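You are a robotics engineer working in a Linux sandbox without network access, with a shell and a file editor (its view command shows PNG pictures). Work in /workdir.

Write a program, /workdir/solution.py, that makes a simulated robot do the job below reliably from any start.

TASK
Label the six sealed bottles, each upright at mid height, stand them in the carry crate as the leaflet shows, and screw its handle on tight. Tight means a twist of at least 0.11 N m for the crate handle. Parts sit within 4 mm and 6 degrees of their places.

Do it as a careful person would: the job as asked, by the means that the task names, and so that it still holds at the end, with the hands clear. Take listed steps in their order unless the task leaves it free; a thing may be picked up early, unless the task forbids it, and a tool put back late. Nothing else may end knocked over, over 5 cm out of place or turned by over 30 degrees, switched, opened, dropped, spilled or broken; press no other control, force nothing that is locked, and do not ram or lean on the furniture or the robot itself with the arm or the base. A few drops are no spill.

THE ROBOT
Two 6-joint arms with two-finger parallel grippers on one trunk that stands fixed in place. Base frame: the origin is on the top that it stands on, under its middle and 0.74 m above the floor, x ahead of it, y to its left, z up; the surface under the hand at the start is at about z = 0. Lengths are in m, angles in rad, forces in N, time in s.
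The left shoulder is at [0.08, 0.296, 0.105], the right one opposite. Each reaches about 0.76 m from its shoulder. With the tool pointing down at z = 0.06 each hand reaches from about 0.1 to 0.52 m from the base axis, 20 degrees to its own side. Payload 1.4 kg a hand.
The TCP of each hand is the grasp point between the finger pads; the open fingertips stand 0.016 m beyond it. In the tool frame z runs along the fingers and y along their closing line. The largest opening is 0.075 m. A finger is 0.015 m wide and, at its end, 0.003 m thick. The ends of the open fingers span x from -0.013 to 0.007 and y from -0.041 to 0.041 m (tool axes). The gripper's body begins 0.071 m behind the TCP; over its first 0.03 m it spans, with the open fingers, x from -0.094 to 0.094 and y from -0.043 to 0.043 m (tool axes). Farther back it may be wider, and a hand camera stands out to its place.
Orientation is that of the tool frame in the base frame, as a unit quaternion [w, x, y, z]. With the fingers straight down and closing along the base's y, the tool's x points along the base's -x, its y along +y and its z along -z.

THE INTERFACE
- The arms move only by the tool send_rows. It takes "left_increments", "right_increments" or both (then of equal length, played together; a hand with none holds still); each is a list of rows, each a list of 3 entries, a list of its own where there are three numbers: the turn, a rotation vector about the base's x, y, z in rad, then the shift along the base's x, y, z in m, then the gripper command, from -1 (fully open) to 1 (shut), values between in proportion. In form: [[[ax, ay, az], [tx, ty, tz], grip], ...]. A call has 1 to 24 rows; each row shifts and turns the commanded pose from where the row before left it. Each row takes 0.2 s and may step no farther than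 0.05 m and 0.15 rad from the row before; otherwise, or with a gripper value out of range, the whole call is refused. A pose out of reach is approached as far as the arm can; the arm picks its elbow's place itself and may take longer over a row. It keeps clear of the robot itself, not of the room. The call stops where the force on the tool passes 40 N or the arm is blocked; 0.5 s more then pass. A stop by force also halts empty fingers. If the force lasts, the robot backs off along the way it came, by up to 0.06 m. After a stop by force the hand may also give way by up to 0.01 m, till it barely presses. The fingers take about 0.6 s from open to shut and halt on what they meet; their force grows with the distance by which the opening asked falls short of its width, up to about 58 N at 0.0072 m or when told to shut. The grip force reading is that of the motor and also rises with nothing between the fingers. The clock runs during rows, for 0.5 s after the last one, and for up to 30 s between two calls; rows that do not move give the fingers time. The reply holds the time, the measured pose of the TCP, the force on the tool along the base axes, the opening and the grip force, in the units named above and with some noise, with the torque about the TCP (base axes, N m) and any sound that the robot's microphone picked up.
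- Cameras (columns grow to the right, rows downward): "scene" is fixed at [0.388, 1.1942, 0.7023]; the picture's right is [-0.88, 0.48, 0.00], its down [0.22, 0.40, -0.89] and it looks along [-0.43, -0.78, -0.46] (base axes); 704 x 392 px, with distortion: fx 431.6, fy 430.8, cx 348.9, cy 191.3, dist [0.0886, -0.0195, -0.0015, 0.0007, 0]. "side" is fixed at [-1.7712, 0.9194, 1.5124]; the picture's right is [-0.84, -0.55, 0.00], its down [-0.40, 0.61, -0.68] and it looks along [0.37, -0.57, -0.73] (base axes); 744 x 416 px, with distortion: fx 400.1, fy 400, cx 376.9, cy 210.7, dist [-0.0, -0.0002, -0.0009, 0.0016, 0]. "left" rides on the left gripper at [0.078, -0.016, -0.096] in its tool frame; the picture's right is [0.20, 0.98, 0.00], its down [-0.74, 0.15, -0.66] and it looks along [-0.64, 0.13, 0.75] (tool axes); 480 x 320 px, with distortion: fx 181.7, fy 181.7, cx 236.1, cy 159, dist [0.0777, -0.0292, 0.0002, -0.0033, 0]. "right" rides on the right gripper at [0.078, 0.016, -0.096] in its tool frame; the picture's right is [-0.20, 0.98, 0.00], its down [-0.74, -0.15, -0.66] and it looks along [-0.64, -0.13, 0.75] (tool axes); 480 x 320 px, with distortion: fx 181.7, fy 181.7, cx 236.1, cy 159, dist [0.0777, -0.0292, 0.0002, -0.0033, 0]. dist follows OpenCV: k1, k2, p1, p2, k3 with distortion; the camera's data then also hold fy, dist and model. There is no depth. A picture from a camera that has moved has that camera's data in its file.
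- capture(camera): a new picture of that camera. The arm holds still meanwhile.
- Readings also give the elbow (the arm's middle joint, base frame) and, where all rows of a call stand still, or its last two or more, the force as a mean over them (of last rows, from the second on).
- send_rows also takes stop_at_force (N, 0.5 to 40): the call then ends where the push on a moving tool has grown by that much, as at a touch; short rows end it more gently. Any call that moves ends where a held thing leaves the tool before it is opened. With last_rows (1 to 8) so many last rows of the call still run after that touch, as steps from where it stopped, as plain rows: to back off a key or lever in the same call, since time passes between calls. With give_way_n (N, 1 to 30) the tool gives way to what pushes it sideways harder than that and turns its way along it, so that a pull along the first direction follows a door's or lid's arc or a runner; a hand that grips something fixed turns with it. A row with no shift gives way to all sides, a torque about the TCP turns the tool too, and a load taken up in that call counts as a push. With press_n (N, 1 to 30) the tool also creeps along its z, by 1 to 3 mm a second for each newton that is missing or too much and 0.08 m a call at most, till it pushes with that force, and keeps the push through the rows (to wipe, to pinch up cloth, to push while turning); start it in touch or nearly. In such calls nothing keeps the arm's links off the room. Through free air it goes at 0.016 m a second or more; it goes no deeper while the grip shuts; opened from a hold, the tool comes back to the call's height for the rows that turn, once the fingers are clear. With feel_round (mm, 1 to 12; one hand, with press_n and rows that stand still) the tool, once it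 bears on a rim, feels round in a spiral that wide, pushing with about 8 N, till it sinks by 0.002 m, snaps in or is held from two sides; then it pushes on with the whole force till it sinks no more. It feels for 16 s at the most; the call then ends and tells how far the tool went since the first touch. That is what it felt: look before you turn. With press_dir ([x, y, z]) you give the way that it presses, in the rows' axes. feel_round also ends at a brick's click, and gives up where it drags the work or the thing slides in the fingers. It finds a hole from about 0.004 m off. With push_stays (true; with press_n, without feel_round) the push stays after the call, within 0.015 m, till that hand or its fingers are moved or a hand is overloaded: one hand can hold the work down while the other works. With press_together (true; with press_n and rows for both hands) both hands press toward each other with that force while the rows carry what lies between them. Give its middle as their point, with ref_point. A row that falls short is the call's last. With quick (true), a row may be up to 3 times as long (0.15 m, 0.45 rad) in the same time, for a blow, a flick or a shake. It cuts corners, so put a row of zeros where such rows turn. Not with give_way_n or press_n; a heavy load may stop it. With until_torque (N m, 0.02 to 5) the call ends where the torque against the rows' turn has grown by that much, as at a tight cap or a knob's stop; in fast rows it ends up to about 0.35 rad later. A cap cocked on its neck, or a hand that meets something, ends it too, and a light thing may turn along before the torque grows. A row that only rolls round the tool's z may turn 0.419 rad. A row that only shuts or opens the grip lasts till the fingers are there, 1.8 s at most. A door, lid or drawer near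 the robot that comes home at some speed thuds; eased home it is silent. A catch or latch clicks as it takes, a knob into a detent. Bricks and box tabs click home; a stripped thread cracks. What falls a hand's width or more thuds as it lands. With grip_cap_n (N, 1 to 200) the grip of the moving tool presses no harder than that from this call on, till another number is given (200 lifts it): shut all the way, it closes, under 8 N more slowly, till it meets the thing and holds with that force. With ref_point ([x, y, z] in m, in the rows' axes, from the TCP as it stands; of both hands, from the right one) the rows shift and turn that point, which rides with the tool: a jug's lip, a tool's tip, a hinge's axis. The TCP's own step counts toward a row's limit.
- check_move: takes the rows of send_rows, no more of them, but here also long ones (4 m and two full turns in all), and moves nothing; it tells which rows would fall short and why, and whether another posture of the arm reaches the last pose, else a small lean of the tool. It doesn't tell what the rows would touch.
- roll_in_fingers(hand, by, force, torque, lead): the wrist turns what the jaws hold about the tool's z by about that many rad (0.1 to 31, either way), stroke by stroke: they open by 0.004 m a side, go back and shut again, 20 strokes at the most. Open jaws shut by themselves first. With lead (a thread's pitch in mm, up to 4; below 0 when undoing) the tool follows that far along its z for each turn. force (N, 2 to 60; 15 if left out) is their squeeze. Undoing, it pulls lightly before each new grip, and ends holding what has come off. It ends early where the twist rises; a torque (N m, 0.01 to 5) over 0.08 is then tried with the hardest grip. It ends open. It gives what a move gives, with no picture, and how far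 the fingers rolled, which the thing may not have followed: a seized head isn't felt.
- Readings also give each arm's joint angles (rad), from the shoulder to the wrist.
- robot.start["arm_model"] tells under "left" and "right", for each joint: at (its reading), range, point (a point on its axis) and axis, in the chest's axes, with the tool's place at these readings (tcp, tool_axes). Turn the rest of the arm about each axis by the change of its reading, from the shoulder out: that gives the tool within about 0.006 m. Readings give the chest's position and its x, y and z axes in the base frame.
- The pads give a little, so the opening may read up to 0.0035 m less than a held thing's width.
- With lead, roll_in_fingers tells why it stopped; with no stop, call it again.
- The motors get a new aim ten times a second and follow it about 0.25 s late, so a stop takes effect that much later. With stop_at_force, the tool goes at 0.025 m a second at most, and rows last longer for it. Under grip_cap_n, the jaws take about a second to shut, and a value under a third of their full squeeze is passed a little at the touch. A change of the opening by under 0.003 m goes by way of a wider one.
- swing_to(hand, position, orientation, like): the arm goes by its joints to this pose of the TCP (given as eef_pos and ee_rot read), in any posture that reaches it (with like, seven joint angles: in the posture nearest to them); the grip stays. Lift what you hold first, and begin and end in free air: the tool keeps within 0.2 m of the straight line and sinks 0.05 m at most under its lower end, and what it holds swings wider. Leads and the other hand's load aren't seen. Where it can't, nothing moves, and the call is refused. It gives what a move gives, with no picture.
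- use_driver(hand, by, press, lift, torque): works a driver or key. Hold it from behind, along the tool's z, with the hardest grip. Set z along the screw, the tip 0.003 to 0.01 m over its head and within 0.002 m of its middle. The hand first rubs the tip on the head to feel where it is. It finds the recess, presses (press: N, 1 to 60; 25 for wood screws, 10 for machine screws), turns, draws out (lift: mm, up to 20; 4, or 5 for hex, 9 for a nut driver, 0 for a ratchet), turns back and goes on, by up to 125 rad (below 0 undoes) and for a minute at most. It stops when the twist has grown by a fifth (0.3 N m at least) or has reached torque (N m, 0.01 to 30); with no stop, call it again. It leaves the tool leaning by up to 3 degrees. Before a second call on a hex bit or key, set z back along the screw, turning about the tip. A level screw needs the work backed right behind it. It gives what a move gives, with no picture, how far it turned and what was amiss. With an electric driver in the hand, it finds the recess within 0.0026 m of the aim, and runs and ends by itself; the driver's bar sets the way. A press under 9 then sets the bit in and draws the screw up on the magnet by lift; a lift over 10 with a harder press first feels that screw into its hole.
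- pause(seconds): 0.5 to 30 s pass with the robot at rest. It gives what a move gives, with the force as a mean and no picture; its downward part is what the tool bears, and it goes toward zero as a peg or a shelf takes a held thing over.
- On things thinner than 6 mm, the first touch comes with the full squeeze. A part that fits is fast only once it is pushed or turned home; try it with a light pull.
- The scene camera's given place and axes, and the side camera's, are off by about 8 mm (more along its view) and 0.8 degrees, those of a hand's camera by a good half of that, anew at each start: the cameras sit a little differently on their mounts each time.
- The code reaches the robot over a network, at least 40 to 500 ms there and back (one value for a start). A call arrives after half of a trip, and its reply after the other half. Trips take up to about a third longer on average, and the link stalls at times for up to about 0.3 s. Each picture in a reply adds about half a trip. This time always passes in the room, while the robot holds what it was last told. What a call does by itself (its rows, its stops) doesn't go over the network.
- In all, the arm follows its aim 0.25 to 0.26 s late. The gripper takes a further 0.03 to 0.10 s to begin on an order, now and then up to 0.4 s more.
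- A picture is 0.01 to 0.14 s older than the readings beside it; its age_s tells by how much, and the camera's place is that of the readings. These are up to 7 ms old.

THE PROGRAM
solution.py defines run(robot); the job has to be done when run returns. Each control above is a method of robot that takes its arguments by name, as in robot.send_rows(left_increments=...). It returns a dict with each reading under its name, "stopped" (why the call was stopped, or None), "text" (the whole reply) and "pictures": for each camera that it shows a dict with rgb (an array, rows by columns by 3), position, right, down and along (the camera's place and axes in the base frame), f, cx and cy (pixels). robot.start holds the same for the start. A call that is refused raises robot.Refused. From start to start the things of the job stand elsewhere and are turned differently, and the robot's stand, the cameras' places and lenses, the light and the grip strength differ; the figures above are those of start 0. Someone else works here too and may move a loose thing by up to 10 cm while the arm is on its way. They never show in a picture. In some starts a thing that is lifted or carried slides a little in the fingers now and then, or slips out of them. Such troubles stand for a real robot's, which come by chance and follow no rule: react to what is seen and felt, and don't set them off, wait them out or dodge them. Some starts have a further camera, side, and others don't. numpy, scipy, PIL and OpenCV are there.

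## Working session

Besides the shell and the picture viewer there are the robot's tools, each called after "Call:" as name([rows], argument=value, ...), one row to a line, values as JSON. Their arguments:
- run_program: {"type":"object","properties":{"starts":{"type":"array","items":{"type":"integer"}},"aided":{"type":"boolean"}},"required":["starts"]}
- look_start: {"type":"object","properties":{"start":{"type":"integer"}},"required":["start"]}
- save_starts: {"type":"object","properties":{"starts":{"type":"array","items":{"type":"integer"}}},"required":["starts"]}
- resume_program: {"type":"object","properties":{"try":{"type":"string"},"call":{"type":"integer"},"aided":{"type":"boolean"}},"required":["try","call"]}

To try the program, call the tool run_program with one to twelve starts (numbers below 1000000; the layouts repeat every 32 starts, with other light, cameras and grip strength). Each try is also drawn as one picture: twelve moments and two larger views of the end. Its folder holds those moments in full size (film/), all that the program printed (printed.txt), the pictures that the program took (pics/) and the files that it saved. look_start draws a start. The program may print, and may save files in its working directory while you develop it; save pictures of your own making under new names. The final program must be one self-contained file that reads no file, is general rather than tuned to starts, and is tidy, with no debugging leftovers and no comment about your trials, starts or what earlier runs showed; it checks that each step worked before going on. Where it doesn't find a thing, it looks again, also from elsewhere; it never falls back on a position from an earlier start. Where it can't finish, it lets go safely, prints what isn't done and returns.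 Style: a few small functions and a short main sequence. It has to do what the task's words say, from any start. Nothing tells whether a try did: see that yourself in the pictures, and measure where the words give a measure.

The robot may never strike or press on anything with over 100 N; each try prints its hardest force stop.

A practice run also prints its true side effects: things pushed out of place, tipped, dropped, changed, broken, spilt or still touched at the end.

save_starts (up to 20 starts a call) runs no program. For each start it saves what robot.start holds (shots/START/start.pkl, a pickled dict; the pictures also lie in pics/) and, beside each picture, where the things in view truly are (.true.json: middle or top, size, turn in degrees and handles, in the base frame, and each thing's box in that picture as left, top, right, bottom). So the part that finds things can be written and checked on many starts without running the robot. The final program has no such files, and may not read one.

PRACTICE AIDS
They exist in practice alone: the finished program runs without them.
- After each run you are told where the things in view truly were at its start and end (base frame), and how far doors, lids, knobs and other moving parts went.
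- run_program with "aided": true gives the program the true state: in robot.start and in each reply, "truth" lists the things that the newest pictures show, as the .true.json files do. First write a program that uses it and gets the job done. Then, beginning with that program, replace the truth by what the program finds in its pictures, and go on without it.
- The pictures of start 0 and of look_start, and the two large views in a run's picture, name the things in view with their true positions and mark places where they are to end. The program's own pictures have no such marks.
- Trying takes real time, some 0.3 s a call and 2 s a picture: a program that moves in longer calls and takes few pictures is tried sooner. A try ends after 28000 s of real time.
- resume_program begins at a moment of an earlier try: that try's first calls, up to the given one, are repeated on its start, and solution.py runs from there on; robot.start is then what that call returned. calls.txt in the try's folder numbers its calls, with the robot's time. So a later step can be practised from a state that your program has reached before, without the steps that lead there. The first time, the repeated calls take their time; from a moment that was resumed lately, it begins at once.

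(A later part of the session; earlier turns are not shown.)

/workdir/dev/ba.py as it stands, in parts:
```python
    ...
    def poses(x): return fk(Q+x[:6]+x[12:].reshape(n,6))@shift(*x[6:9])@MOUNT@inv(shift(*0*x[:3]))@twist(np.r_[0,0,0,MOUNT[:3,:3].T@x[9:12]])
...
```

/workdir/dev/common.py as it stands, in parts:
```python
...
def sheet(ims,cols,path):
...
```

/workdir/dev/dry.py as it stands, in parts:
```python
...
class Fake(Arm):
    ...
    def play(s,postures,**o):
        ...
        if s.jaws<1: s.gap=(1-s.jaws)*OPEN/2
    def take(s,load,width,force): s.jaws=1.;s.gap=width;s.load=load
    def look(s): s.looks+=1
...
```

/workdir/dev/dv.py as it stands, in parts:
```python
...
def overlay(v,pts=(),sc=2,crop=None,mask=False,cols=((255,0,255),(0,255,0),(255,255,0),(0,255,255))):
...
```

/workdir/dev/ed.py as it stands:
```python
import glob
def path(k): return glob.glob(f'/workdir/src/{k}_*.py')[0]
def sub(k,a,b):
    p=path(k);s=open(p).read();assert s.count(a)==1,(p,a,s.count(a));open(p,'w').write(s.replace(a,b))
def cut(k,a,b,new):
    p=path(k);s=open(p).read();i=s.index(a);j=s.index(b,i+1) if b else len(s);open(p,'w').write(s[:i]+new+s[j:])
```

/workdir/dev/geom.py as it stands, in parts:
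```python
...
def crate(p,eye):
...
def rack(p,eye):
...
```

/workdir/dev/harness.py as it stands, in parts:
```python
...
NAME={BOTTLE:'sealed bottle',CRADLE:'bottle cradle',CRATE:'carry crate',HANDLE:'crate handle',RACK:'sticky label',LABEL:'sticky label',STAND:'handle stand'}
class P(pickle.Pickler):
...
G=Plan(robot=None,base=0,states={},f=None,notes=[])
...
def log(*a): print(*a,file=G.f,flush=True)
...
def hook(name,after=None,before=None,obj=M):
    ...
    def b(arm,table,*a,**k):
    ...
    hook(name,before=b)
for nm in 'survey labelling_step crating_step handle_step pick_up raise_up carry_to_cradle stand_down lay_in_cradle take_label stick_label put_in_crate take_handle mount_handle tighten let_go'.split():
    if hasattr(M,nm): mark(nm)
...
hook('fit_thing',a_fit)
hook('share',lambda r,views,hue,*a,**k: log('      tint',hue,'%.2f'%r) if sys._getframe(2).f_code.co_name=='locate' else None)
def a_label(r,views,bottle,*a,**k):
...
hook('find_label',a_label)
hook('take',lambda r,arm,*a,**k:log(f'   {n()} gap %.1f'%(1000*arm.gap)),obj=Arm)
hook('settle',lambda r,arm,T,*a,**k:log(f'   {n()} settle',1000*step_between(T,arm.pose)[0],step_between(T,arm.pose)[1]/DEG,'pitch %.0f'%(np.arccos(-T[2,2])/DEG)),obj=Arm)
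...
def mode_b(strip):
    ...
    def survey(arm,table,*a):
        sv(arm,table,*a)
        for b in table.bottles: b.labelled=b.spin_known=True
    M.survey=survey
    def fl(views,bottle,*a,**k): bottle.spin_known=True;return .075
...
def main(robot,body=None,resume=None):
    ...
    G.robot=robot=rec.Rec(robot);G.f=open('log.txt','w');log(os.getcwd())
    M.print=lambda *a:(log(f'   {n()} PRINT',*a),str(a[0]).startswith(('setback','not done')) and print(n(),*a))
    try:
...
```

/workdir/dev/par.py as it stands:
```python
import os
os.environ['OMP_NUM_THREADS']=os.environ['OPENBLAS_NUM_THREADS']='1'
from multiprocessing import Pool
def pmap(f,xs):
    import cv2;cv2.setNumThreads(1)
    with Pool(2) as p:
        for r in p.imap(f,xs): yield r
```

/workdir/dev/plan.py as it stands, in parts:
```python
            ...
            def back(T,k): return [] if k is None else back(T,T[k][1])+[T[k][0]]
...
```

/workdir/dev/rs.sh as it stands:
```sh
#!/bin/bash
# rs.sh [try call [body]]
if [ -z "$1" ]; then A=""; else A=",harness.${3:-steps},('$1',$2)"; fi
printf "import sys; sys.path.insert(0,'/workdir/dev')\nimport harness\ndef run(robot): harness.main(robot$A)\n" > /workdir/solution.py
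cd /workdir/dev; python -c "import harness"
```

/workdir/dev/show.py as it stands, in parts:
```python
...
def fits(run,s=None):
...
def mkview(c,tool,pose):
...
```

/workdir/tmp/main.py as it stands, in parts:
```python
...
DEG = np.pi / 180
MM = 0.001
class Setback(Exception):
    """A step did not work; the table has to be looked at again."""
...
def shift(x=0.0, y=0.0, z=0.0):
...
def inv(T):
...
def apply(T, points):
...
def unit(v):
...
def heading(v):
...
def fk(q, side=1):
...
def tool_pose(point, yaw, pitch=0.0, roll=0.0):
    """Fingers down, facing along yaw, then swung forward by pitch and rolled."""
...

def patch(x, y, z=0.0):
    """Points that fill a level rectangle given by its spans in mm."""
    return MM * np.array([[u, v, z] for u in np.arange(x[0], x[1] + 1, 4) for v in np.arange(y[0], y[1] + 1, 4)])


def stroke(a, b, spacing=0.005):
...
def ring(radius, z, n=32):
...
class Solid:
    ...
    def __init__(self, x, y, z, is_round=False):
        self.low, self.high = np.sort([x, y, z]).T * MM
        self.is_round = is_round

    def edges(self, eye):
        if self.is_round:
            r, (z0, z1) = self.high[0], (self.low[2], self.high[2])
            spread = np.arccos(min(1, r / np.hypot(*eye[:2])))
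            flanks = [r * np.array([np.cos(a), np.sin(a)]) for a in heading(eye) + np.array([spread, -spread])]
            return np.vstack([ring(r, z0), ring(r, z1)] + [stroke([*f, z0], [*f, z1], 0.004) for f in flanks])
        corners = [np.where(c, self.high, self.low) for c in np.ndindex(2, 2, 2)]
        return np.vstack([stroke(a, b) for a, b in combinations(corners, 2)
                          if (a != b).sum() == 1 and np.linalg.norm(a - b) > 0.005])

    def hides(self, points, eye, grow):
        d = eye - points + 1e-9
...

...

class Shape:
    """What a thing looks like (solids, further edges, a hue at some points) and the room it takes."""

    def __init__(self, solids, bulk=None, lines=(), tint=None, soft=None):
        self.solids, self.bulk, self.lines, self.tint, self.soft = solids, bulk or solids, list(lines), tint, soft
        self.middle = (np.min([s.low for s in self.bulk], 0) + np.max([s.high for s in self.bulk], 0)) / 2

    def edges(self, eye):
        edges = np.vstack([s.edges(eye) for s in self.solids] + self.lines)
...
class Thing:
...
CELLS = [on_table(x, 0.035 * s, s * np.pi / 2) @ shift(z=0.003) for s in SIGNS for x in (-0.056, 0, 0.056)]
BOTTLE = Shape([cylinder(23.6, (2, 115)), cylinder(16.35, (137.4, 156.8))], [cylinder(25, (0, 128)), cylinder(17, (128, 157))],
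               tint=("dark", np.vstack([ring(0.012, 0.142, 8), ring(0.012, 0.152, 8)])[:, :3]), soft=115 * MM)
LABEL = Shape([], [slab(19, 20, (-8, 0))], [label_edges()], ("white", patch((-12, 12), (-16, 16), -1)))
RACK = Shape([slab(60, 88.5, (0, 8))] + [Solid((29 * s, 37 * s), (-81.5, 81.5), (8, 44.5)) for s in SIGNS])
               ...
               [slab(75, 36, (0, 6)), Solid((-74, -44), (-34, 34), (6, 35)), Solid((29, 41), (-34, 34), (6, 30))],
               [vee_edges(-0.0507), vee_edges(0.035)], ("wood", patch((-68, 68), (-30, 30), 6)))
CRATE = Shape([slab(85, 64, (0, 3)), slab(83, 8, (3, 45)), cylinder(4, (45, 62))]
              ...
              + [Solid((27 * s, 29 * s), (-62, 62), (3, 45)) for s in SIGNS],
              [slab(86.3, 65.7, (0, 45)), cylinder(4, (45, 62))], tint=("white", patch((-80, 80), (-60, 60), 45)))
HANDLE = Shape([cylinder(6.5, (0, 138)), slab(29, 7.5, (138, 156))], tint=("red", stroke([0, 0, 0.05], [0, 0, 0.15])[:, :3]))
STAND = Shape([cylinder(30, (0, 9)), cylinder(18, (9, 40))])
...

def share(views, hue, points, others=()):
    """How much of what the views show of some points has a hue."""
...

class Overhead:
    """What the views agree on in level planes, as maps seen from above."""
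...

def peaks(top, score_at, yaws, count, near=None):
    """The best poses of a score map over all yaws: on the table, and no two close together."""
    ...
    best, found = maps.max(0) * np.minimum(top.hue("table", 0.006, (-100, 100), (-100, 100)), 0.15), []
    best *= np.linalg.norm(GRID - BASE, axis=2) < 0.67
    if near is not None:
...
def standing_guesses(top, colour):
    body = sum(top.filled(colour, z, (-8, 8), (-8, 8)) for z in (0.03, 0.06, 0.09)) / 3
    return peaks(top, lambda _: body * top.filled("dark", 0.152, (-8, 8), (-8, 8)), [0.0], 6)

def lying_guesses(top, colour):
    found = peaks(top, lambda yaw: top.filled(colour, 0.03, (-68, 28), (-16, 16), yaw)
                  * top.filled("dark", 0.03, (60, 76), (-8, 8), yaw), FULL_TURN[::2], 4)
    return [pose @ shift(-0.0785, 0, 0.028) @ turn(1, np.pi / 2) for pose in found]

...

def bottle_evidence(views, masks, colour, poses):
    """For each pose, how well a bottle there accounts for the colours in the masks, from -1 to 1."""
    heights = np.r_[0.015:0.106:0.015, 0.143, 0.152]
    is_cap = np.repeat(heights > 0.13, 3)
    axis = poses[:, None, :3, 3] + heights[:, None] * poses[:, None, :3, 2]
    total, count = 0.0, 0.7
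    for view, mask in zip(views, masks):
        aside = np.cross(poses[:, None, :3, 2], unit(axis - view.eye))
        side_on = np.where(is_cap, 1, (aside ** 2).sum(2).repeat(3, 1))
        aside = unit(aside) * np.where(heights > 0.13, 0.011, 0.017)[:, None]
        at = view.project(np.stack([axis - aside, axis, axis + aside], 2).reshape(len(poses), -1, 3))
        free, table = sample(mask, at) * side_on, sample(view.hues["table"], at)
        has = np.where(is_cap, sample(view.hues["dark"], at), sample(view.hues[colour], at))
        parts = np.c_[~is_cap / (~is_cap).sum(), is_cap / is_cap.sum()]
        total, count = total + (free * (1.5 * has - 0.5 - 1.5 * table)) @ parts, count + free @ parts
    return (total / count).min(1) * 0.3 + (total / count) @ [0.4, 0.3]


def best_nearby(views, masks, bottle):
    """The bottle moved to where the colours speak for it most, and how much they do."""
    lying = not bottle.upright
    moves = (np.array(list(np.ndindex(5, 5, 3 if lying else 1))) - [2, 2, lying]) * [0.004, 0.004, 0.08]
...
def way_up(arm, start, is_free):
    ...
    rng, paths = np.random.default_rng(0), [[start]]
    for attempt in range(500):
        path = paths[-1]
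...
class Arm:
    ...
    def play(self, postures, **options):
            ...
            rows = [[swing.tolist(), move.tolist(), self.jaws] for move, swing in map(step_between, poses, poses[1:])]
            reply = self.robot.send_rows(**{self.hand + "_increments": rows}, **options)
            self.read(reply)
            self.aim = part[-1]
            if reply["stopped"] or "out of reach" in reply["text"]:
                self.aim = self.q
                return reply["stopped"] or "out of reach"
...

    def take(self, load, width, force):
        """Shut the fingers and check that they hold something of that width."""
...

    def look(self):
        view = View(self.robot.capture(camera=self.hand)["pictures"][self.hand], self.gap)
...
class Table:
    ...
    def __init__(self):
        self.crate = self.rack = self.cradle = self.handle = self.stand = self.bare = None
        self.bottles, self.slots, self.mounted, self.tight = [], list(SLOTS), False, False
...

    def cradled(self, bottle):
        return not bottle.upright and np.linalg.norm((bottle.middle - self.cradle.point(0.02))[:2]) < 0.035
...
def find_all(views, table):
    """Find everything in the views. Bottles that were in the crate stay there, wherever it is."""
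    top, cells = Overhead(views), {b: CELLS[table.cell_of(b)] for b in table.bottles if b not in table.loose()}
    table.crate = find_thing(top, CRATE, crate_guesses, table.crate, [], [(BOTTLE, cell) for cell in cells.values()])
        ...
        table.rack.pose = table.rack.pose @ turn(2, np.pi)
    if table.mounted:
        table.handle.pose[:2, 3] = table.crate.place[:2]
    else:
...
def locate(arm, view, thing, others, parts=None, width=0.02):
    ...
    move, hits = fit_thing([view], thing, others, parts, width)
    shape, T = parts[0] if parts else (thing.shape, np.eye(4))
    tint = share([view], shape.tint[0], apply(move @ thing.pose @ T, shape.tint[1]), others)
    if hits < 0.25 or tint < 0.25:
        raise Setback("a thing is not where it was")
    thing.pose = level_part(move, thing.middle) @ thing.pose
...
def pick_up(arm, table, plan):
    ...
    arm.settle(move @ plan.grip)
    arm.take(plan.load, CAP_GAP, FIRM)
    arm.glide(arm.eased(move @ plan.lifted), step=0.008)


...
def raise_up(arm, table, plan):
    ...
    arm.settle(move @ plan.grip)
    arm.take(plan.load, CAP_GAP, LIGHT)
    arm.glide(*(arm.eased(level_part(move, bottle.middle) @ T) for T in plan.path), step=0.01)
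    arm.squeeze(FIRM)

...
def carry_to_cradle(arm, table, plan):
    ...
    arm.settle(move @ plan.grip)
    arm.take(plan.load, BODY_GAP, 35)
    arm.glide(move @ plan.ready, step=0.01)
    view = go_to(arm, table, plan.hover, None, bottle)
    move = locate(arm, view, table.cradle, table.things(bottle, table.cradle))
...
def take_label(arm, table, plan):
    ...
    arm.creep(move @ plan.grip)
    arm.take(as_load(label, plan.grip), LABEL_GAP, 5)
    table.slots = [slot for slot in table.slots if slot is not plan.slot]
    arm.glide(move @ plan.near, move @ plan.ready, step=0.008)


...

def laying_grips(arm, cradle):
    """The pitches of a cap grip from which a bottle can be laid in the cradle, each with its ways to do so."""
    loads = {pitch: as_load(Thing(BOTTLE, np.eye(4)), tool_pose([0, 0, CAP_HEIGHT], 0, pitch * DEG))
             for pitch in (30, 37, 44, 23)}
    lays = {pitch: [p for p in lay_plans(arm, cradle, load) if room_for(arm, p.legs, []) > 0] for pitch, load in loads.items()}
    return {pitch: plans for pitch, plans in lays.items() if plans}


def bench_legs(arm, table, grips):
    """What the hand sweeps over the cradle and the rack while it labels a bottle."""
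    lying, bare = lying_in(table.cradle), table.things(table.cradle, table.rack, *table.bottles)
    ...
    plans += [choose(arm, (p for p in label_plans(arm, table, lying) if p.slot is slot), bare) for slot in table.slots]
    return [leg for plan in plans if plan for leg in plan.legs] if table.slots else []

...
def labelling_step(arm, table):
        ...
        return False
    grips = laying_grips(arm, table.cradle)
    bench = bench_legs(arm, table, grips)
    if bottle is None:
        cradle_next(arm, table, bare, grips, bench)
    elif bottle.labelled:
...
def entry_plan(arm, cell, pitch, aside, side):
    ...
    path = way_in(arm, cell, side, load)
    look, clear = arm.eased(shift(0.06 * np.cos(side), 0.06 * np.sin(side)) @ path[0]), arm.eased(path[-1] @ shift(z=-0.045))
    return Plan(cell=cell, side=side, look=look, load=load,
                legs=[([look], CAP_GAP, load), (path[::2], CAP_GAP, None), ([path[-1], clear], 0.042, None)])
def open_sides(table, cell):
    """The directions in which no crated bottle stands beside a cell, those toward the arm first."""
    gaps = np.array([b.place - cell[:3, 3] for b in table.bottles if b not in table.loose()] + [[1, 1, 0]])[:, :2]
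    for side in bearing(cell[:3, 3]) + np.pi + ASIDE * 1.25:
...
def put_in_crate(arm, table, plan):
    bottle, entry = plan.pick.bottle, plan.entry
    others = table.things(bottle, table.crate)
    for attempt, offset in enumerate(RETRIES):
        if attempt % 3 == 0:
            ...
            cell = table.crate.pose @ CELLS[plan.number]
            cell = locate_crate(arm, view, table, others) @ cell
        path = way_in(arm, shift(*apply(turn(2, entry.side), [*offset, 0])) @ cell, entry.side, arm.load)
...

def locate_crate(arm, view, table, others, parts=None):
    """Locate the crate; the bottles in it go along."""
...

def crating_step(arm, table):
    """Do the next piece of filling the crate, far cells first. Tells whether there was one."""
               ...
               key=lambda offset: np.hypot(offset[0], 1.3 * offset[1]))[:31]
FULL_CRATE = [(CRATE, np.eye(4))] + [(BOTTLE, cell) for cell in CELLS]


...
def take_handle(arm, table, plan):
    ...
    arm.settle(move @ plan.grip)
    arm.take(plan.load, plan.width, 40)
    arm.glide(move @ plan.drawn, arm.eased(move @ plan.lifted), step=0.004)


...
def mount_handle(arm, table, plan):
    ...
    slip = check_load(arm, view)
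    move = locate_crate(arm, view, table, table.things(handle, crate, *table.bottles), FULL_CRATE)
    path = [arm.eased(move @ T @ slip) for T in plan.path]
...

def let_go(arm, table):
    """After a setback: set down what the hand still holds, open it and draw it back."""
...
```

```bash
tail -4 /tmp/bash_jobs.1000/9188d2631e86/stdout; cd /workdir/dev; cat > /tmp/e1.py <<'EOF'
from ed import *
cut('h','def laying_grips','def bench_legs','''def laying_grips(arm, cradle):
    """The pitches of a cap grip from which a bottle can be laid in the cradle, each with some ways to do so."""
    loads = {pitch: as_load(Thing(BOTTLE, np.eye(4)), tool_pose([0, 0, CAP_HEIGHT], 0, pitch * DEG))
             for pitch in (30, 37, 44, 23)}
    lays = {pitch: list(islice((p for p in lay_plans(arm, cradle, load) if room_for(arm, p.legs, []) > 0), 12))
            for pitch, load in loads.items()}
    return {pitch: plans for pitch, plans in lays.items() if plans}


''')
sub('h','''    grips = laying_grips(arm, table.cradle)
    bench = bench_legs(arm, table, grips)
    if bottle is None:
''','''    if bottle is None or table.bench is None:
        grips = laying_grips(arm, table.cradle)
        table.bench = bench_legs(arm, table, grips)
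    bench = table.bench if bare else []
    if bottle is None:
''')
sub('h','''    return [leg for plan in plans if plan for leg in plan.legs] if table.slots else []''','''    return [leg for plan in plans if plan for leg in plan.legs]''')
sub('f','self.stand = self.bare = None','self.stand = self.bare = self.bench = None')
sub('b','''        self.is_round = is_round

    def edges(self, eye):
        if self.is_round:
            r, (z0, z1) = self.high[0], (self.low[2], self.high[2])
            spread = np.arccos(min(1, r / np.hypot(*eye[:2])))
            flanks = [r * np.array([np.cos(a), np.sin(a)]) for a in heading(eye) + np.array([spread, -spread])]
            return np.vstack([ring(r, z0), ring(r, z1)] + [stroke([*f, z0], [*f, z1], 0.004) for f in flanks])
        corners = [np.where(c, self.high, self.low) for c in np.ndindex(2, 2, 2)]
        return np.vstack([stroke(a, b) for a, b in combinations(corners, 2)
                          if (a != b).sum() == 1 and np.linalg.norm(a - b) > 0.005])
''','''        self.is_round = is_round
        corners = [np.where(c, self.high, self.low) for c in np.ndindex(2, 2, 2)]
        self.box = np.vstack([stroke(a, b) for a, b in combinations(corners, 2)
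                              if (a != b).sum() == 1 and np.linalg.norm(a - b) > 0.005])

    def edges(self, eye):
        if not self.is_round:
            return self.box
        r, (z0, z1) = self.high[0], (self.low[2], self.high[2])
        spread = np.arccos(min(1, r / np.hypot(*eye[:2])))
        flanks = [r * np.array([np.cos(a), np.sin(a)]) for a in heading(eye) + np.array([spread, -spread])]
        return np.vstack([ring(r, z0), ring(r, z1)] + [stroke([*f, z0], [*f, z1], 0.004) for f in flanks])
''')
EOF
PYTHONPATH=. python /tmp/e1.py
cat > ver.py <<'EOF'
"""ver.py: hits and tint of close fits, at the right place and with the thing displaced"""
from par import *
from show import *
from harness import NAME
def items(runs):
    for d in runs:
        run,s=os.path.basename(d).split('_start');C,F,st=fits(int(run),s)
        for n,f in F:
            if n in C and n>60: yield d,n,C[n],f
def measure(v,shape,pose,parts,O):
    th=Thing(shape,pose);move,hits=fit_thing.__wrapped__([v],th,O,parts) if hasattr(fit_thing,'__wrapped__') else fit_thing([v],th,O,parts)
    return move,hits,tint_of(v,th,parts,move,O)
def tint_of(v,th,parts,move,O):
    shape,T=parts[0] if parts else (th.shape,np.eye(4));P=move@th.pose@T
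    return share([v],shape.tint[0],apply(P,shape.tint[1]),O)
def one(d):
    out=[];rng=np.random.default_rng(0);seen=set()
    for _,n,c,(shape,pose,move,parts,others,tool,cam) in items([d]):
        if n in seen or sum(1 for x in [0]): pass
        v=mkview(c,tool,cam);O=[Thing(s,p) for s,p in others]
        m,h,t=measure(v,shape,pose,parts,O);bad=[]
        for k in range(4):
            a=rng.uniform(0,7);r=rng.uniform(.03,.1);S=shift(r*np.cos(a),r*np.sin(a))
            m2,h2,t2=measure(v,shape,S@pose,parts,O)
            if np.linalg.norm(apply(m2@S@pose,shape.middle)-apply(m@pose,shape.middle))>.008: bad.append((h2,t2))
        out.append((NAME[shape].split()[-1]+('' if pose[2,2]>.7 else 'L'),os.path.basename(d),n,h,t,bad))
    return out
if __name__=='__main__':
    R=sum(pmap(one,sum((sorted(glob.glob(f'/workdir/runs/{r}_*')) for r in sys.argv[1:]),[])),[])
    for nm in sorted({r[0] for r in R}):
        X=[r for r in R if r[0]==nm];G=np.array([r[3:5] for r in X]);B=np.array(sum((r[5] for r in X),[]))
        print(nm,len(G),'good hits',np.percentile(G[:,0],[0,5,25,50]),'tint',np.percentile(G[:,1],[0,5,25,50]),'| bad hits',np.percentile(B[:,0],[50,75,95,100]),'tint',np.percentile(B[:,1],[50,75,95,100]),'accepted %.2f'%((B>.25).all(1).mean()))
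        print('   worst',[(r[1][-4:],r[2],round(r[3],2),round(float(r[4]),2)) for r in sorted(X,key=lambda r:min(r[3:5]))[:4]])
EOF
time python ver.py 033 036
```

```text
28 ******CCCCCCHttttttt ok 40s
29 ******CCCCCCHttttttt ok 47s
30 rd******CCCCCCHttttttt ok 40s
31 KSrdrd****pd*CCCCCCHttttttt ok 41smultiprocessing.pool.RemoteTraceback: 
"""
Traceback (most recent call last):
  File "/workdir/dev/ver.py", line 21, in one
    m,h,t=measure(v,shape,pose,parts,O);bad=[]
          ~~~~~~~^^^^^^^^^^^^^^^^^^^^^^
  File "/workdir/dev/ver.py", line 12, in measure
    return move,hits,tint_of(v,th,parts,move,O)
                     ~~~~~~~^^^^^^^^^^^^^^^^^^^
  File "/workdir/dev/ver.py", line 15, in tint_of
    return share([v],shape.tint[0],apply(P,shape.tint[1]),O)
                     ~~~~~~~~~~^^^
TypeError: 'NoneType' object is not subscriptable
"""

The above exception was the direct cause of the following exception:

Traceback (most recent call last):
  File "/workdir/dev/ver.py", line 29, in <module>
    R=sum(pmap(one,sum((sorted(glob.glob(f'/workdir/runs/{r}_*')) for r in sys.argv[1:]),[])),[])
  File "/workdir/dev/par.py", line 7, in pmap
    for r in p.imap(f,xs): yield r
             ~~~~~~^^^^^^
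TypeError: 'NoneType' object is not subscriptable

real	0m14.221s
user	0m26.687s
sys	0m0.413s
```

```bash
cd /workdir/dev; sed -i 's/if n in C and n>60: yield/if n in C and sum(m==n for m,_ in F)==1: yield/' ver.py; time python ver.py 033 036
```

```text
bottle 103 good hits [0.15 0.36 0.46 0.52] tint [0.   0.29 0.63 0.77] | bad hits [0.18 0.23 0.33 0.61] tint [0.07 0.19 0.56 0.76] accepted 0.05
   worst [('0005', 124, np.float64(0.15), 0.0), ('0004', 348, np.float64(0.26), 0.0), ('0006', 78, np.float64(0.5), 0.17), ('0006', 196, np.float64(0.24), 0.22)]
bottleL 12 good hits [0.51 0.51 0.57 0.58] tint [0.51 0.52 0.55 0.6 ] | bad hits [0.19 0.29 0.37 0.4 ] tint [0.   0.   0.17 0.34] accepted 0.02
   worst [('rt34', 188, np.float64(0.51), 0.52), ('rt34', 245, np.float64(0.52), 0.51), ('rt34', 80, np.float64(0.63), 0.52), ('rt34', 134, np.float64(0.63), 0.55)]
cradle 5 good hits [0.52 0.52 0.54 0.54] tint [0.4 0.4 0.4 0.4] | bad hits [0.1  0.21 0.3  0.36] tint [0.   0.14 0.37 0.37] accepted 0.05
   worst [('rt34', 106, np.float64(0.52), 0.4), ('rt34', 215, np.float64(0.55), 0.4), ('rt34', 270, np.float64(0.54), 0.4), ('rt34', 160, np.float64(0.61), 0.42)]
crate 44 good hits [0.31 0.4  0.47 0.51] tint [0.04 0.06 0.33 0.42] | bad hits [0.22 0.29 0.44 0.65] tint [0.23 0.38 0.53 0.59] accepted 0.22
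   worst [('0007', 232, np.float64(0.32), 0.04), ('0007', 289, np.float64(0.4), 0.04), ('0007', 345, np.float64(0.31), 0.05), ('0007', 176, np.float64(0.5), 0.1)]
handle 1 good hits [0.44 0.44 0.44 0.44] tint [0.77 0.77 0.77 0.77] | bad hits [0.18 0.23 0.24 0.24] tint [0.   0.04 0.15 0.17] accepted 0.00
   worst [('0003', 216, np.float64(0.44), 0.77)]
label 5 good hits [0.63 0.63 0.64 0.67] tint [0.77 0.77 0.77 0.77] | bad hits [0.23 0.27 0.47 0.53] tint [0.01 0.16 0.77 0.77] accepted 0.05
   worst [('rt34', 280, np.float64(0.63), 0.77), ('rt34', 170, np.float64(0.64), 0.77), ('rt34', 61, np.float64(0.67), 0.77), ('rt34', 225, np.float64(0.72), 0.77)]
real	0m45.458s
user	1m25.004s
sys	0m0.810s
```

```bash
cd /workdir/dev; cat > /tmp/q.py <<'EOF'
from show import *
ims=[]
for s,calls in (('100007',(176,232,345)),('200004',(348,)),('200006',(78,196))):
    C,F,st=fits(36,s)
    for call in calls:
        shape,pose,move,parts,others,tool,cam=[x for n,x in F if n==call][0];v=mkview(C[call],tool,cam);O=[harness.Thing(s,p) for s,p in others];parts=parts or [(shape,np.eye(4))]
        ims.append(txt(overlay(v,[carried(move@pose,model_edges(v,parts,move@pose,O))[::2]],1.3,cols=((255,0,0),)),call))
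sheet(ims,2,'/workdir/tmp/a.png')
EOF
PYTHONPATH=$PYTHONPATH:. python /tmp/q.py
```

```text
(no output)
```

View /workdir/tmp/a.png

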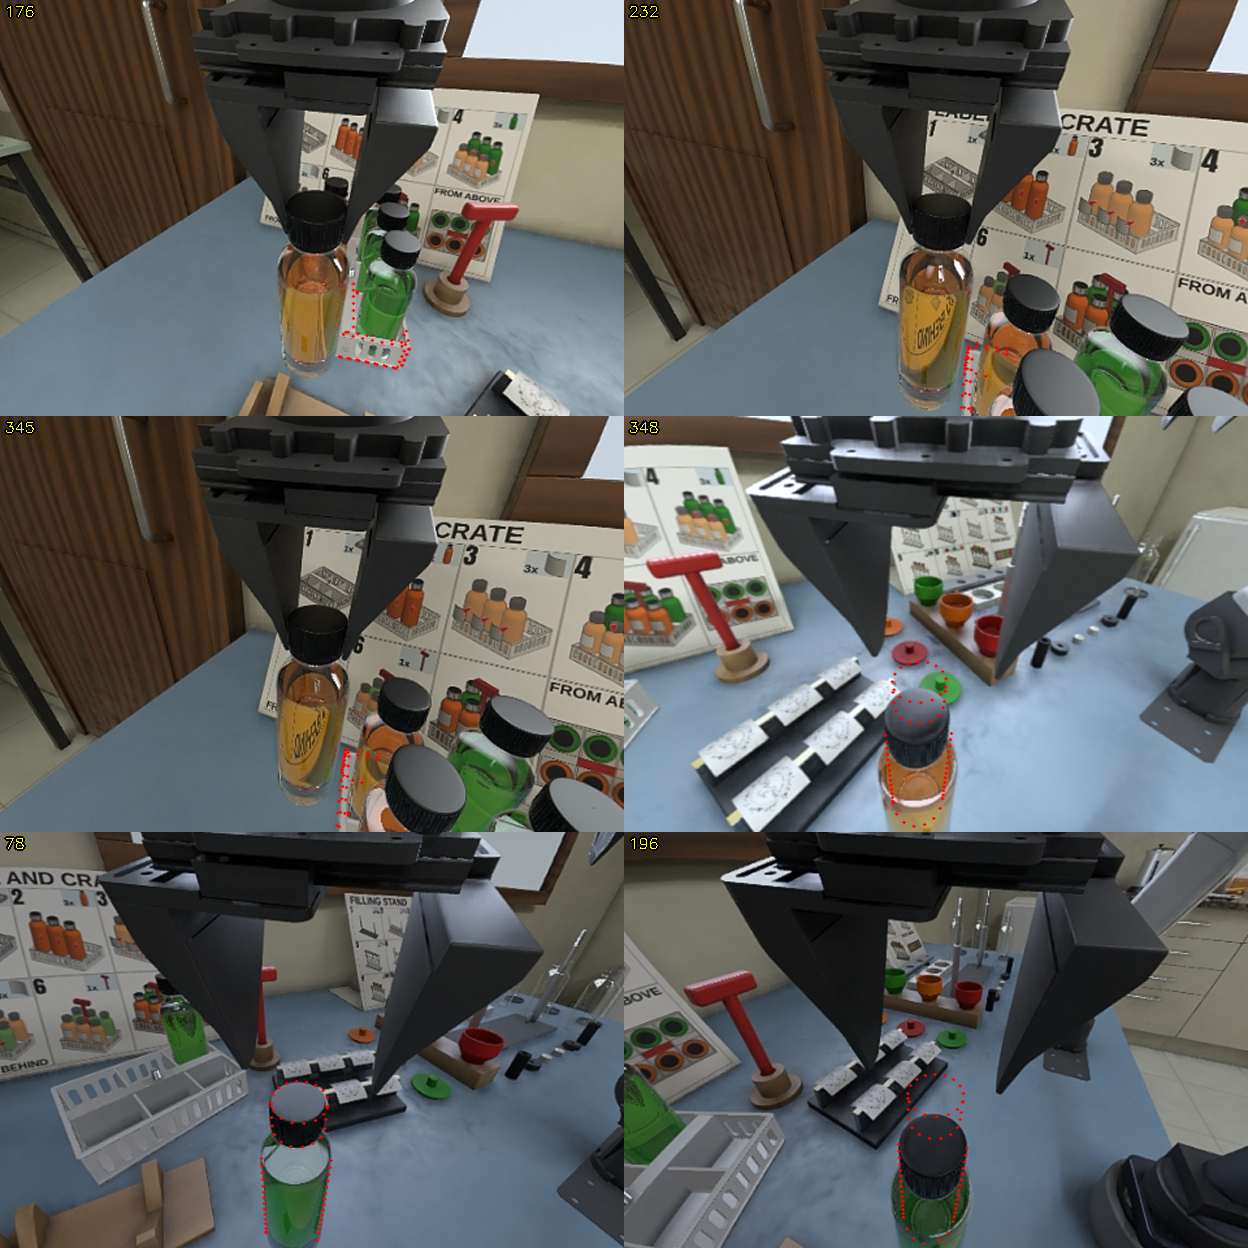

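```bash
cd /workdir/dev; python - <<'EOF'
s=open('ver.py').read()
a=s.index('def tint_of');b=s.index('def one')
s=s[:a]+'''CORE={BOTTLE:np.vstack([ring(.011,z,6) for z in (.03,.05,.07,.09,.11,.141,.141)])[:,:3],CRATE:np.vstack([patch((-80,80),(-60,60),z)[::3] for z in (3,45)]),CRADLE:patch((-72,72),(-33,33),6),LABEL:np.vstack([apply(s,patch((-12,12),(-16,16),-1)) for s in SLOTS]),HANDLE:HANDLE.tint[1]}
def tint_of(v,th,parts,move,O):
    shape,T=parts[0] if parts else (th.shape,np.eye(4));P=move@th.pose
    pts=apply(P,CORE[shape]);seen=sample(v.hues['table'],v.project(pts))[v.shows(pts,O)]
    return 1-(seen.sum()+1)/(len(seen)+1)
'''+s[b:]
s=s.replace("(B>.25).all(1)","(B>[.3,.8]).all(1)").replace("key=lambda r:min(r[3:5])","key=lambda r:r[4]").replace("round(r[3],2)","round(float(r[3]),2)")
open('ver.py','w').write(s)
EOF
time python ver.py 033 036
```

```text
bottle 103 good hits [0.15 0.36 0.46 0.52] tint [0.61 0.83 0.98 0.98] | bad hits [0.18 0.23 0.33 0.61] tint [0.57 0.91 0.98 0.98] accepted 0.04
   worst [('0006', 78, 0.5, 0.61), ('0004', 348, 0.26, 0.67), ('0005', 124, 0.15, 0.7), ('0006', 165, 0.58, 0.74)]
bottleL 12 good hits [0.51 0.51 0.57 0.58] tint [0.88 0.88 0.96 0.96] | bad hits [0.19 0.29 0.37 0.4 ] tint [0.27 0.69 0.94 0.97] accepted 0.08
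   worst [('rt34', 82, 0.58, 0.88), ('rt34', 190, 0.59, 0.88), ('rt34', 136, 0.57, 0.94), ('rt34', 69, 0.57, 0.96)]
cradle 5 good hits [0.52 0.52 0.54 0.54] tint [0.99 0.99 0.99 0.99] | bad hits [0.1  0.21 0.3  0.36] tint [0.02 0.31 0.79 0.84] accepted 0.00
   worst [('rt34', 215, 0.55, 0.99), ('rt34', 106, 0.52, 0.99), ('rt34', 270, 0.54, 0.99), ('rt34', 160, 0.61, 0.99)]
crate 44 good hits [0.31 0.4  0.47 0.51] tint [0.95 0.96 0.98 0.99] | bad hits [0.22 0.29 0.44 0.65] tint [0.84 0.97 0.99 1.  ] accepted 0.19
   worst [('0006', 51, 0.72, 0.95), ('0006', 172, 0.57, 0.96), ('0003', 52, 0.54, 0.96), ('0007', 70, 0.72, 0.96)]
handle 1 good hits [0.44 0.44 0.44 0.44] tint [0.95 0.95 0.95 0.95] | bad hits [0.18 0.23 0.24 0.24] tint [0.22 0.39 0.4  0.4 ] accepted 0.00
   worst [('0003', 216, 0.44, 0.95)]
label 5 good hits [0.63 0.63 0.64 0.67] tint [0.87 0.88 0.92 0.99] | bad hits [0.23 0.27 0.47 0.53] tint [0.56 0.67 0.74 0.79] accepted 0.00
   worst [('rt34', 280, 0.63, 0.87), ('rt34', 170, 0.64, 0.92), ('rt34', 225, 0.72, 0.99), ('rt34', 61, 0.67, 1.0)]
real	0m56.159s
user	1m45.751s
sys	0m0.981s
```

```bash
cd /workdir/dev; cat > /tmp/e1.py <<'EOF'
from ed import *
cut('b','class Shape:','    def edges(self, eye):\n        edges = np.vstack([s.edges','''class Shape:
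    """What a thing looks like (solids and further edges; none at the height soft) and the room it takes."""

    def __init__(self, solids, bulk=None, lines=(), soft=None):
        self.solids, self.bulk, self.lines, self.soft = solids, bulk or solids, list(lines), soft
        self.middle = (np.min([s.low for s in self.bulk], 0) + np.max([s.high for s in self.bulk], 0)) / 2

''')
sub('b','''    def hides(self, points, eye, grow):''','''    def core(self):
        """Points well inside the outline, from wherever it is seen."""
        steps = np.array(list(np.ndindex(5, 5, 5))) / 2 - 1
        return (self.high + self.low) / 2 + steps * (self.high - self.low) * (0.25 if self.is_round else 0.45)

    def hides(self, points, eye, grow):''')
sub('b','''(128, 157))],
               tint=("dark", np.vstack([ring(0.012, 0.142, 8), ring(0.012, 0.152, 8)])[:, :3]), soft=115 * MM)''','''(128, 157))],
               soft=115 * MM)''')
sub('b',', ("white", patch((-12, 12), (-16, 16), -1)))',')')
sub('b',', ("wood", patch((-68, 68), (-30, 30), 6)))',')')
sub('b',', tint=("white", patch((-80, 80), (-60, 60), 45)))',')')
sub('b',', tint=("red", stroke([0, 0, 0.05], [0, 0, 0.15])[:, :3]))',')')
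sub('b','''def patch(x, y, z=0.0):
    """Points that fill a level rectangle given by its spans in mm."""
    return MM * np.array([[u, v, z]''','''def patch(x, y):
    """Points that fill a level rectangle given by its spans in mm."""
    return MM * np.array([[u, v, 0]''')
cut('d','def share(','class Overhead','''def share(view, hue, points, others=()):
    """How much of what a view shows of some points has a hue."""
    seen = sample(view.hues[hue], view.project(points))[view.shows(points, others)]
    return seen.sum() / (len(seen) + 3)


''')
cut('f','''    shape, T = parts[0] if parts''','''        raise Setback("a thing is not''','''    if hits < 0.3 or share(view, "table", apply(move @ thing.pose, thing.shape.solids[0].core()), others) > 0.25:
''')
cut('i','def locate_crate','def crating_step','''def locate_crate(arm, view, table):
    """Locate the crate together with the bottles in it."""
    crated = table.crated()
    others = table.things(table.crate, arm.load.thing, *crated)
    move = locate(arm, view, table.crate, others, [(CRATE, np.eye(4))] + [(BOTTLE, cell) for cell in crated.values()])
    for bottle, cell in crated.items():
        bottle.pose = table.crate.pose @ cell
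    return move


''')
sub('i','locate_crate(arm, view, table, others) @ cell','locate_crate(arm, view, table) @ cell')
sub('i','''    others = table.things(bottle, table.crate)
    for attempt''','''    for attempt''')
sub('i','for b in table.bottles if b not in table.loose()] + [[1, 1, 0]]','for b in table.crated()] + [[1, 1, 0]]')
sub('i','''    look, clear = arm.eased(shift(0.06 * np.cos(side), 0.06 * np.sin(side)) @ path[0]), arm.eased(path[-1] @ shift(z=-0.045))
''','''    look = arm.eased(shift(0.07 * np.cos(side), 0.07 * np.sin(side)) @ path[0])
    clear = arm.eased(path[-1] @ shift(z=-0.045))
''')
sub('j','locate_crate(arm, view, table, table.things(handle, crate, *table.bottles), FULL_CRATE)','locate_crate(arm, view, table)')
sub('j','FULL_CRATE = [(CRATE, np.eye(4))] + [(BOTTLE, cell) for cell in CELLS]\n','')
sub('f','''    def cradled(self''','''    def crated(self):
        """The bottles in the crate, each with its cell."""
        return {b: CELLS[self.cell_of(b)] for b in self.bottles if self.cell_of(b) is not None}

    def cradled(self''')
sub('f','{b: CELLS[table.cell_of(b)] for b in table.bottles if b not in table.loose()}','table.crated()')
EOF
PYTHONPATH=. python /tmp/e1.py; python - <<'EOF'
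s=open('ver.py').read()
a=s.index('CORE=');b=s.index('def one')
s=s[:a]+'''def tint_of(v,th,parts,move,O): return 1-share(v,'table',apply(move@th.pose,th.shape.solids[0].core()),O)
'''+s[b:]
s=s.replace("[.3,.8]","[.3,.75]")
open('ver.py','w').write(s)
s=open('harness.py').read()
s=s.replace("log('      tint',hue","log('      share',hue")
open('harness.py','w').write(s)
EOF
time python ver.py 033 036; cat fb.py
```

```text
bottle 103 good hits [0.15 0.36 0.46 0.52] tint [0.73 1.   1.   1.  ] | bad hits [0.18 0.23 0.33 0.61] tint [0.62 1.   1.   1.  ] accepted 0.05
   worst [('0006', 78, 0.5, 0.73), ('0006', 165, 0.58, 0.81), ('0003', 166, 0.58, 0.96), ('rt34', 260, 0.63, 1.0)]
bottleL 12 good hits [0.51 0.51 0.57 0.58] tint [1. 1. 1. 1.] | bad hits [0.19 0.29 0.37 0.4 ] tint [0.68 1.   1.   1.  ] accepted 0.10
   worst [('rt34', 69, 0.57, 1.0), ('rt34', 80, 0.63, 1.0), ('rt34', 82, 0.58, 1.0), ('rt34', 124, 0.64, 1.0)]
cradle 5 good hits [0.52 0.52 0.54 0.54] tint [1. 1. 1. 1.] | bad hits [0.1  0.21 0.3  0.36] tint [0.38 0.84 1.   1.  ] accepted 0.00
   worst [('rt34', 52, 0.54, 1.0), ('rt34', 106, 0.52, 1.0), ('rt34', 160, 0.61, 1.0), ('rt34', 215, 0.55, 1.0)]
crate 44 good hits [0.31 0.4  0.47 0.51] tint [1. 1. 1. 1.] | bad hits [0.22 0.29 0.44 0.65] tint [1. 1. 1. 1.] accepted 0.20
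   worst [('0002', 50, 0.51, 1.0), ('0002', 69, 0.59, 1.0), ('0002', 162, 0.63, 1.0), ('0002', 196, 0.46, 1.0)]
handle 1 good hits [0.44 0.44 0.44 0.44] tint [1. 1. 1. 1.] | bad hits [0.18 0.23 0.24 0.24] tint [0.14 0.41 0.88 1.  ] accepted 0.00
   worst [('0003', 216, 0.44, 1.0)]
label 5 good hits [0.63 0.63 0.64 0.67] tint [0.94 0.95 0.98 0.99] | bad hits [0.23 0.27 0.47 0.53] tint [0.58 0.69 0.82 0.83] accepted 0.10
   worst [('rt34', 61, 0.67, 0.94), ('rt34', 280, 0.63, 0.98), ('rt34', 170, 0.64, 0.99), ('rt34', 116, 0.73, 1.0)]
from par import *
from dv import *
import sys
for s in map(int,sys.argv[1:]):
    V,T,off,mount=sviews(s);top=Overhead(V);B=named(T,'sealed bottle')
    print(s,[(t['centre'],t['tilt']) for t in B]);masks=[v.clear for v in V]
    for col in('amber','green'):
        for p in standing_guesses(top,col)+lying_guesses(top,col):
            sc,b=best_nearby(V,masks,Thing(BOTTLE,p,col));d=min(np.linalg.norm(b.middle-t['centre']) for t in B)
            if d<.025 or sc>.1: print('  ',col,b.upright,b.middle,'%.2f d %.0f'%(sc,1000*d))
    print([(b.colour,b.middle) for b in find_bottles(top,[])])
real	1m10.008s
user	2m8.203s
sys	0m0.986s
```

```bash
cd /workdir/dev; cat > /tmp/e1.py <<'EOF'
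from ed import *
sub('f','thing.shape.solids[0].core()), others) > 0.25','thing.shape.bulk[0].core()), others) > 0.35')
cut('d','def bottle_evidence','def best_nearby','''def bottle_evidence(views, masks, colour, poses):
    """For each pose, how well a bottle there accounts for the colours in the masks, from -1 to 1.

    A cap's top may shine, so its side that faces the camera is looked at as well.
    """
    body = MM * np.array([[[0, y, z] for z in range(15, 106, 15) for y in (-17, 0, 17)]])
    cap = MM * np.array([[[x, y, z] for y in (-11, 0, 11)] for x, z in ((12, 145), (0, 150))])
    total, count, up = np.zeros((2, len(poses))), np.full((2, len(poses)), 0.7), poses[:, :3, 2]
    for view, mask in zip(views, masks):
        aside = np.cross(up, unit(view.eye - poses[:, :3, 3] - 0.06 * up))
        axes = np.stack([np.cross(unit(aside), up), unit(aside), up], 1)
        for k, (points, hue, weight) in enumerate([(body, colour, (aside ** 2).sum(1)), (cap, "dark", 1.0)]):
            at = view.project(poses[:, None, None, :3, 3] + points @ axes[:, None])
            free = sample(mask, at).min(1)
            fit = (1.5 * sample(view.hues[hue], at) - 0.5 - 1.5 * sample(view.hues["table"], at)).max(1)
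            total[k] += weight * (free * fit).mean(1)
            count[k] += weight * free.mean(1)
    return (total / count).min(0) * 0.3 + [0.4, 0.3] @ (total / count)


''')
sub('d','''(-8, 8), (-8, 8)), [0.0], 6)''','''(-8, 8), (-8, 8)), [0.0], 12)''')
sub('d','''lambda _: body * top.filled("dark", 0.152, (-8, 8), (-8, 8))''','''lambda _: body * (0.1 + top.filled("dark", 0.148, (-8, 8), (-8, 8)))''')
sub('d','''    found = peaks(top, lambda yaw: top.filled(colour, 0.03, (-68, 28), (-16, 16), yaw)
                  * top.filled("dark", 0.03, (60, 76), (-8, 8), yaw), FULL_TURN[::2], 4)
''','''    found = peaks(top, lambda yaw: top.filled(colour, 0.03, (-68, 28), (-16, 16), yaw)
                  * top.filled("dark", 0.03, (60, 76), (-8, 8), yaw), FULL_TURN[::2], 4, far=0.55)
''')
sub('d','def peaks(top, score_at, yaws, count, near=None):','def peaks(top, score_at, yaws, count, near=None, far=0.67):')
sub('d','axis=2) < 0.67','axis=2) < far')
EOF
PYTHONPATH=. python /tmp/e1.py; time python fa.py
```

```text
0 [3. 2. 3. 2. 3. 1. 2. 1. 5. 3.] 0 30
34 [3. 2. 3. 5. 5. 4. 7. 7. 9. 4.] 0 31
36 [2. 4. 1. 4. 4. 4. 5. 4. 2. 3.] 0 30
37 [3. 3. 5. 3. 2. 3. 1. 1. 1. 5.] 0 28
40 [1. 3. 3. 4. 7. 3. 7. 3. 2. 2.] 0 28
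42 [1. 3. 3. 3. 3. 4. 3. 4. 4. 4.] 0 28
46 [1. 2. 1. 2. 4. 5. 4. 3. 2. 2.] 0 26
51 [3. 2. 4. 3. 3. 5. 2. 3. 2. 3.] 0 26
55 [3. 3. 5. 2. 1. 1. 1. 1. 3. 6.] 0 25
62 [1. 4. 4. 7. 6. 8. 3. 4. 2. 5.] 0 25
63 [4. 4. 5. 3. 2. 2. 4. 5. 5. 7.] 0 25
72 [2. 3. 3. 4. 8. 5. 4. 6. 3. 6.] 0 25
100002 [3. 4. 4. 5. 7. 5. 6. 8. 6. 4.] 0 27
100003 [1. 5. 4. 9. 6. 9. 6. 6. 9. 7.] 0 27
100007 [ 3.  1.  3.  4.  4.  5. 11.  0.  2.  5.] 0 28
200004 [ 1.  3.  3.  4.  9.  6.  4.  7. 10.  5.] 0 28
200005 [3. 1. 4. 3. 3. 4. 5. 2. 7. 6.] 0 25
200006 [4. 2. 6. 3. 2. 4. 2. 6. 1. 9.] 0 24
real	4m8.325s
user	8m6.164s
sys	0m1.604s
```

```bash
cd /workdir/dev; cat > /tmp/e1.py <<'EOF'
from ed import *
cut('e','    def take(self','    def look(self','''    def take(self, load, width, force, way, step=0.008):
        """Shut the fingers, check that they hold something of that width, and lift it along a way."""
        load.way, load.gap, load.first = [self.target, *way], self.gap, load.pose
        self.squeeze(force)
        self.play([self.aim] * 3)
        if abs(self.gap - width) > 0.004:
            raise Setback("the grip missed")
        self.load, load.width = load, self.gap
        self.glide(*way, step=step)

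''')
sub('g','''    arm.take(plan.load, CAP_GAP, FIRM)
    arm.glide(arm.eased(move @ plan.lifted), step=0.008)
''','''    arm.take(plan.load, CAP_GAP, FIRM, [arm.eased(move @ plan.lifted)])
''')
sub('g','''    arm.take(plan.load, CAP_GAP, LIGHT)
    arm.glide(*(arm.eased(level_part(move, bottle.middle) @ T) for T in plan.path), step=0.01)
''','''    arm.take(plan.load, CAP_GAP, LIGHT, [arm.eased(level_part(move, bottle.middle) @ T) for T in plan.path], 0.01)
''')
sub('g','''    arm.take(plan.load, BODY_GAP, 35)
    arm.glide(move @ plan.ready, step=0.01)
''','''    arm.take(plan.load, BODY_GAP, 35, [move @ shift(z=0.012) @ plan.grip, move @ plan.ready])
''')
sub('h','''    arm.take(as_load(label, plan.grip), LABEL_GAP, 5)
    table.slots = [slot for slot in table.slots if slot is not plan.slot]
    arm.glide(move @ plan.near, move @ plan.ready, step=0.008)
''','''    arm.take(as_load(label, plan.grip), LABEL_GAP, 5, [move @ plan.near, move @ plan.ready])
    table.slots = [slot for slot in table.slots if slot is not plan.slot]
''')
sub('j','''    arm.take(plan.load, plan.width, 40)
    arm.glide(move @ plan.drawn, arm.eased(move @ plan.lifted), step=0.004)
''','''    arm.take(plan.load, plan.width, 40, [move @ plan.drawn, arm.eased(move @ plan.lifted)], 0.004)
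''')
sub('f','''    if table.mounted:
''','''    white = [top.hue("white", 0.045, (-8, 8), (-8, 8))[np.unravel_index(
        np.linalg.norm(GRID - (table.rack.pose @ slot)[:2, 3], axis=2).argmin(), GRID.shape[:2])] for slot in SLOTS]
    table.slots = [SLOTS[k] for k in np.argsort(white)[sum(b.labelled for b in bottles):]]
    if table.mounted:
''')
cut('k','def let_go',None,'''def put_back(arm, table):
    """Return what the hand holds to where it was taken from."""
    load = arm.load
    check_load(arm, go_to(arm, table, load.way[-1], None, load.thing))
    *down, home = (arm.eased(T @ load.first @ inv(load.pose)) for T in load.way[::-1])
    arm.glide(*down, step=0.008)
    arm.settle(down[-1])
    arm.glide(shift(z=-0.002) @ home, step=0.004)
    arm.open(load.gap)


def back_off(arm):
    clear = arm.eased(shift(z=0.045) @ arm.target)
    if arm.reaches(clear):
        arm.glide(clear, step=0.008)


def let_go(arm, table):
    """After a setback: set down what the hand still holds, open it and draw it back."""
    load = arm.load
    if load is not None and abs(arm.gap - load.width) < 0.005:
        back_off(arm)
        if load.shape is BOTTLE and not load.thing.upright and load.width < 0.04:
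            stand_down(arm, table, load.thing)
        else:
            put_back(arm, table)
    else:
        arm.open(min(arm.gap + 0.012, OPEN))
    back_off(arm)


def attempt(action, *arguments):
    """Tells whether an action went through."""
    try:
        action(*arguments)
        return True
    except Setback as trouble:
        print(f"setback: {trouble}")
        return False


def work(arm, table, skew):
    survey(arm, table, skew)
    for _ in range(70):
        if not (labelling_step(arm, table) or crating_step(arm, table) or handle_step(arm, table)):
            return
    raise Setback("no progress")


def report(table):
    missing = {"bottles to label": 6 - sum(b.labelled for b in table.bottles), "bottles to crate": 6 - len(table.crated()),
               "handle to screw tight": int(not table.tight)}
    print("not done: " + ", ".join(f"{n} {what}" for what, n in missing.items() if n) if any(missing.values()) else "done")


def run(robot):
    park_right_arm(robot)
    arm, table = Arm(robot, "left"), Table()
    arm.rise(0.24)
    for skew in (0, 6, -6, 3, -3, 9):
        if attempt(work, arm, table, skew):
            break
        if not attempt(let_go, arm, table):
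            attempt(let_go, arm, table)
    attempt(arm.travel, fk(HIGHWAY + [-60 * DEG, 0, 0, 0, 0, 0]), table.things())
    report(table)
''')
sub('e','''            reply = self.robot.send_rows(**{self.hand + "_increments": rows}, **options)
''','''            try:
                reply = self.robot.send_rows(**{self.hand + "_increments": rows}, **options)
            except self.robot.Refused as refusal:
                raise Setback(f"a move was refused: {refusal}")
''')
EOF
PYTHONPATH=. python /tmp/e1.py
python - <<'EOF'
s=open('dry.py').read()
s=s.replace("def take(s,load,width,force): s.jaws=1.;s.gap=width;s.load=load","def take(s,load,width,force,way,step=.008): s.jaws=1.;s.gap=width;s.load=load;s.glide(*way,step=step)")
open('dry.py','w').write(s)
s=open('harness.py').read()
s=s.replace("tighten let_go'","tighten let_go put_back'").replace("startswith(('setback','not done'))","startswith(('setback','not done','done'))")
s=s.replace("hook('take',lambda r,arm,*a,**k:log(f'   {n()} gap %.1f'%(1000*arm.gap)),obj=Arm)","hook('take',lambda r,arm,*a,**k:log(f'   {n()} gap %.1f > %.1f'%(1000*arm.load.width,1000*arm.gap)),obj=Arm)\nhook('lower_in',lambda r,arm,path:log(f'   {n()} lower_in',r,'force',arm.force))")
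s=s.replace("for b in table.bottles: b.labelled=b.spin_known=True","for b in table.bottles: b.labelled=b.spin_known=True\n        table.slots=list(SLOTS)")
open('harness.py','w').write(s)
EOF
time OFF=1 python dry.py 0 2 3 4 5 6 7 8 9 10 11 12 13 14; ./rs.sh; cat ../solution.py
```

```text
 0 ******CCCCCCHttttttt ok 31s
 2 ******CCCCCCHttttttt ok 22s
 3 *****pd*CCCCCCHttttttt ok 20s
 4 ******CCCCCCHttttttt ok 18s
 5 ******CCCCCCHttttttt ok 14s
 6 ******CCCCCCHttttttt ok 15s
 7 ******CCCCCCHttttttt ok 18s
 8 KSrd*****CCCCCCHttttttt ok 19s
 9 ******CCCCCCHttttttt ok 15s
10 ******CCCCCCHttttttt ok 17s
11 ******CCCCCCHttttttt ok 24s
12 ******CCCCCCHttttttt ok 21s
13 ******CCCCCCHttttttt ok 21s
14 ******CCCCCCHttttttt ok 20s
import sys; sys.path.insert(0,'/workdir/dev')
import harness
def run(robot): harness.main(robot)
real	2m22.372s
user	4m34.886s
sys	0m0.177s
```

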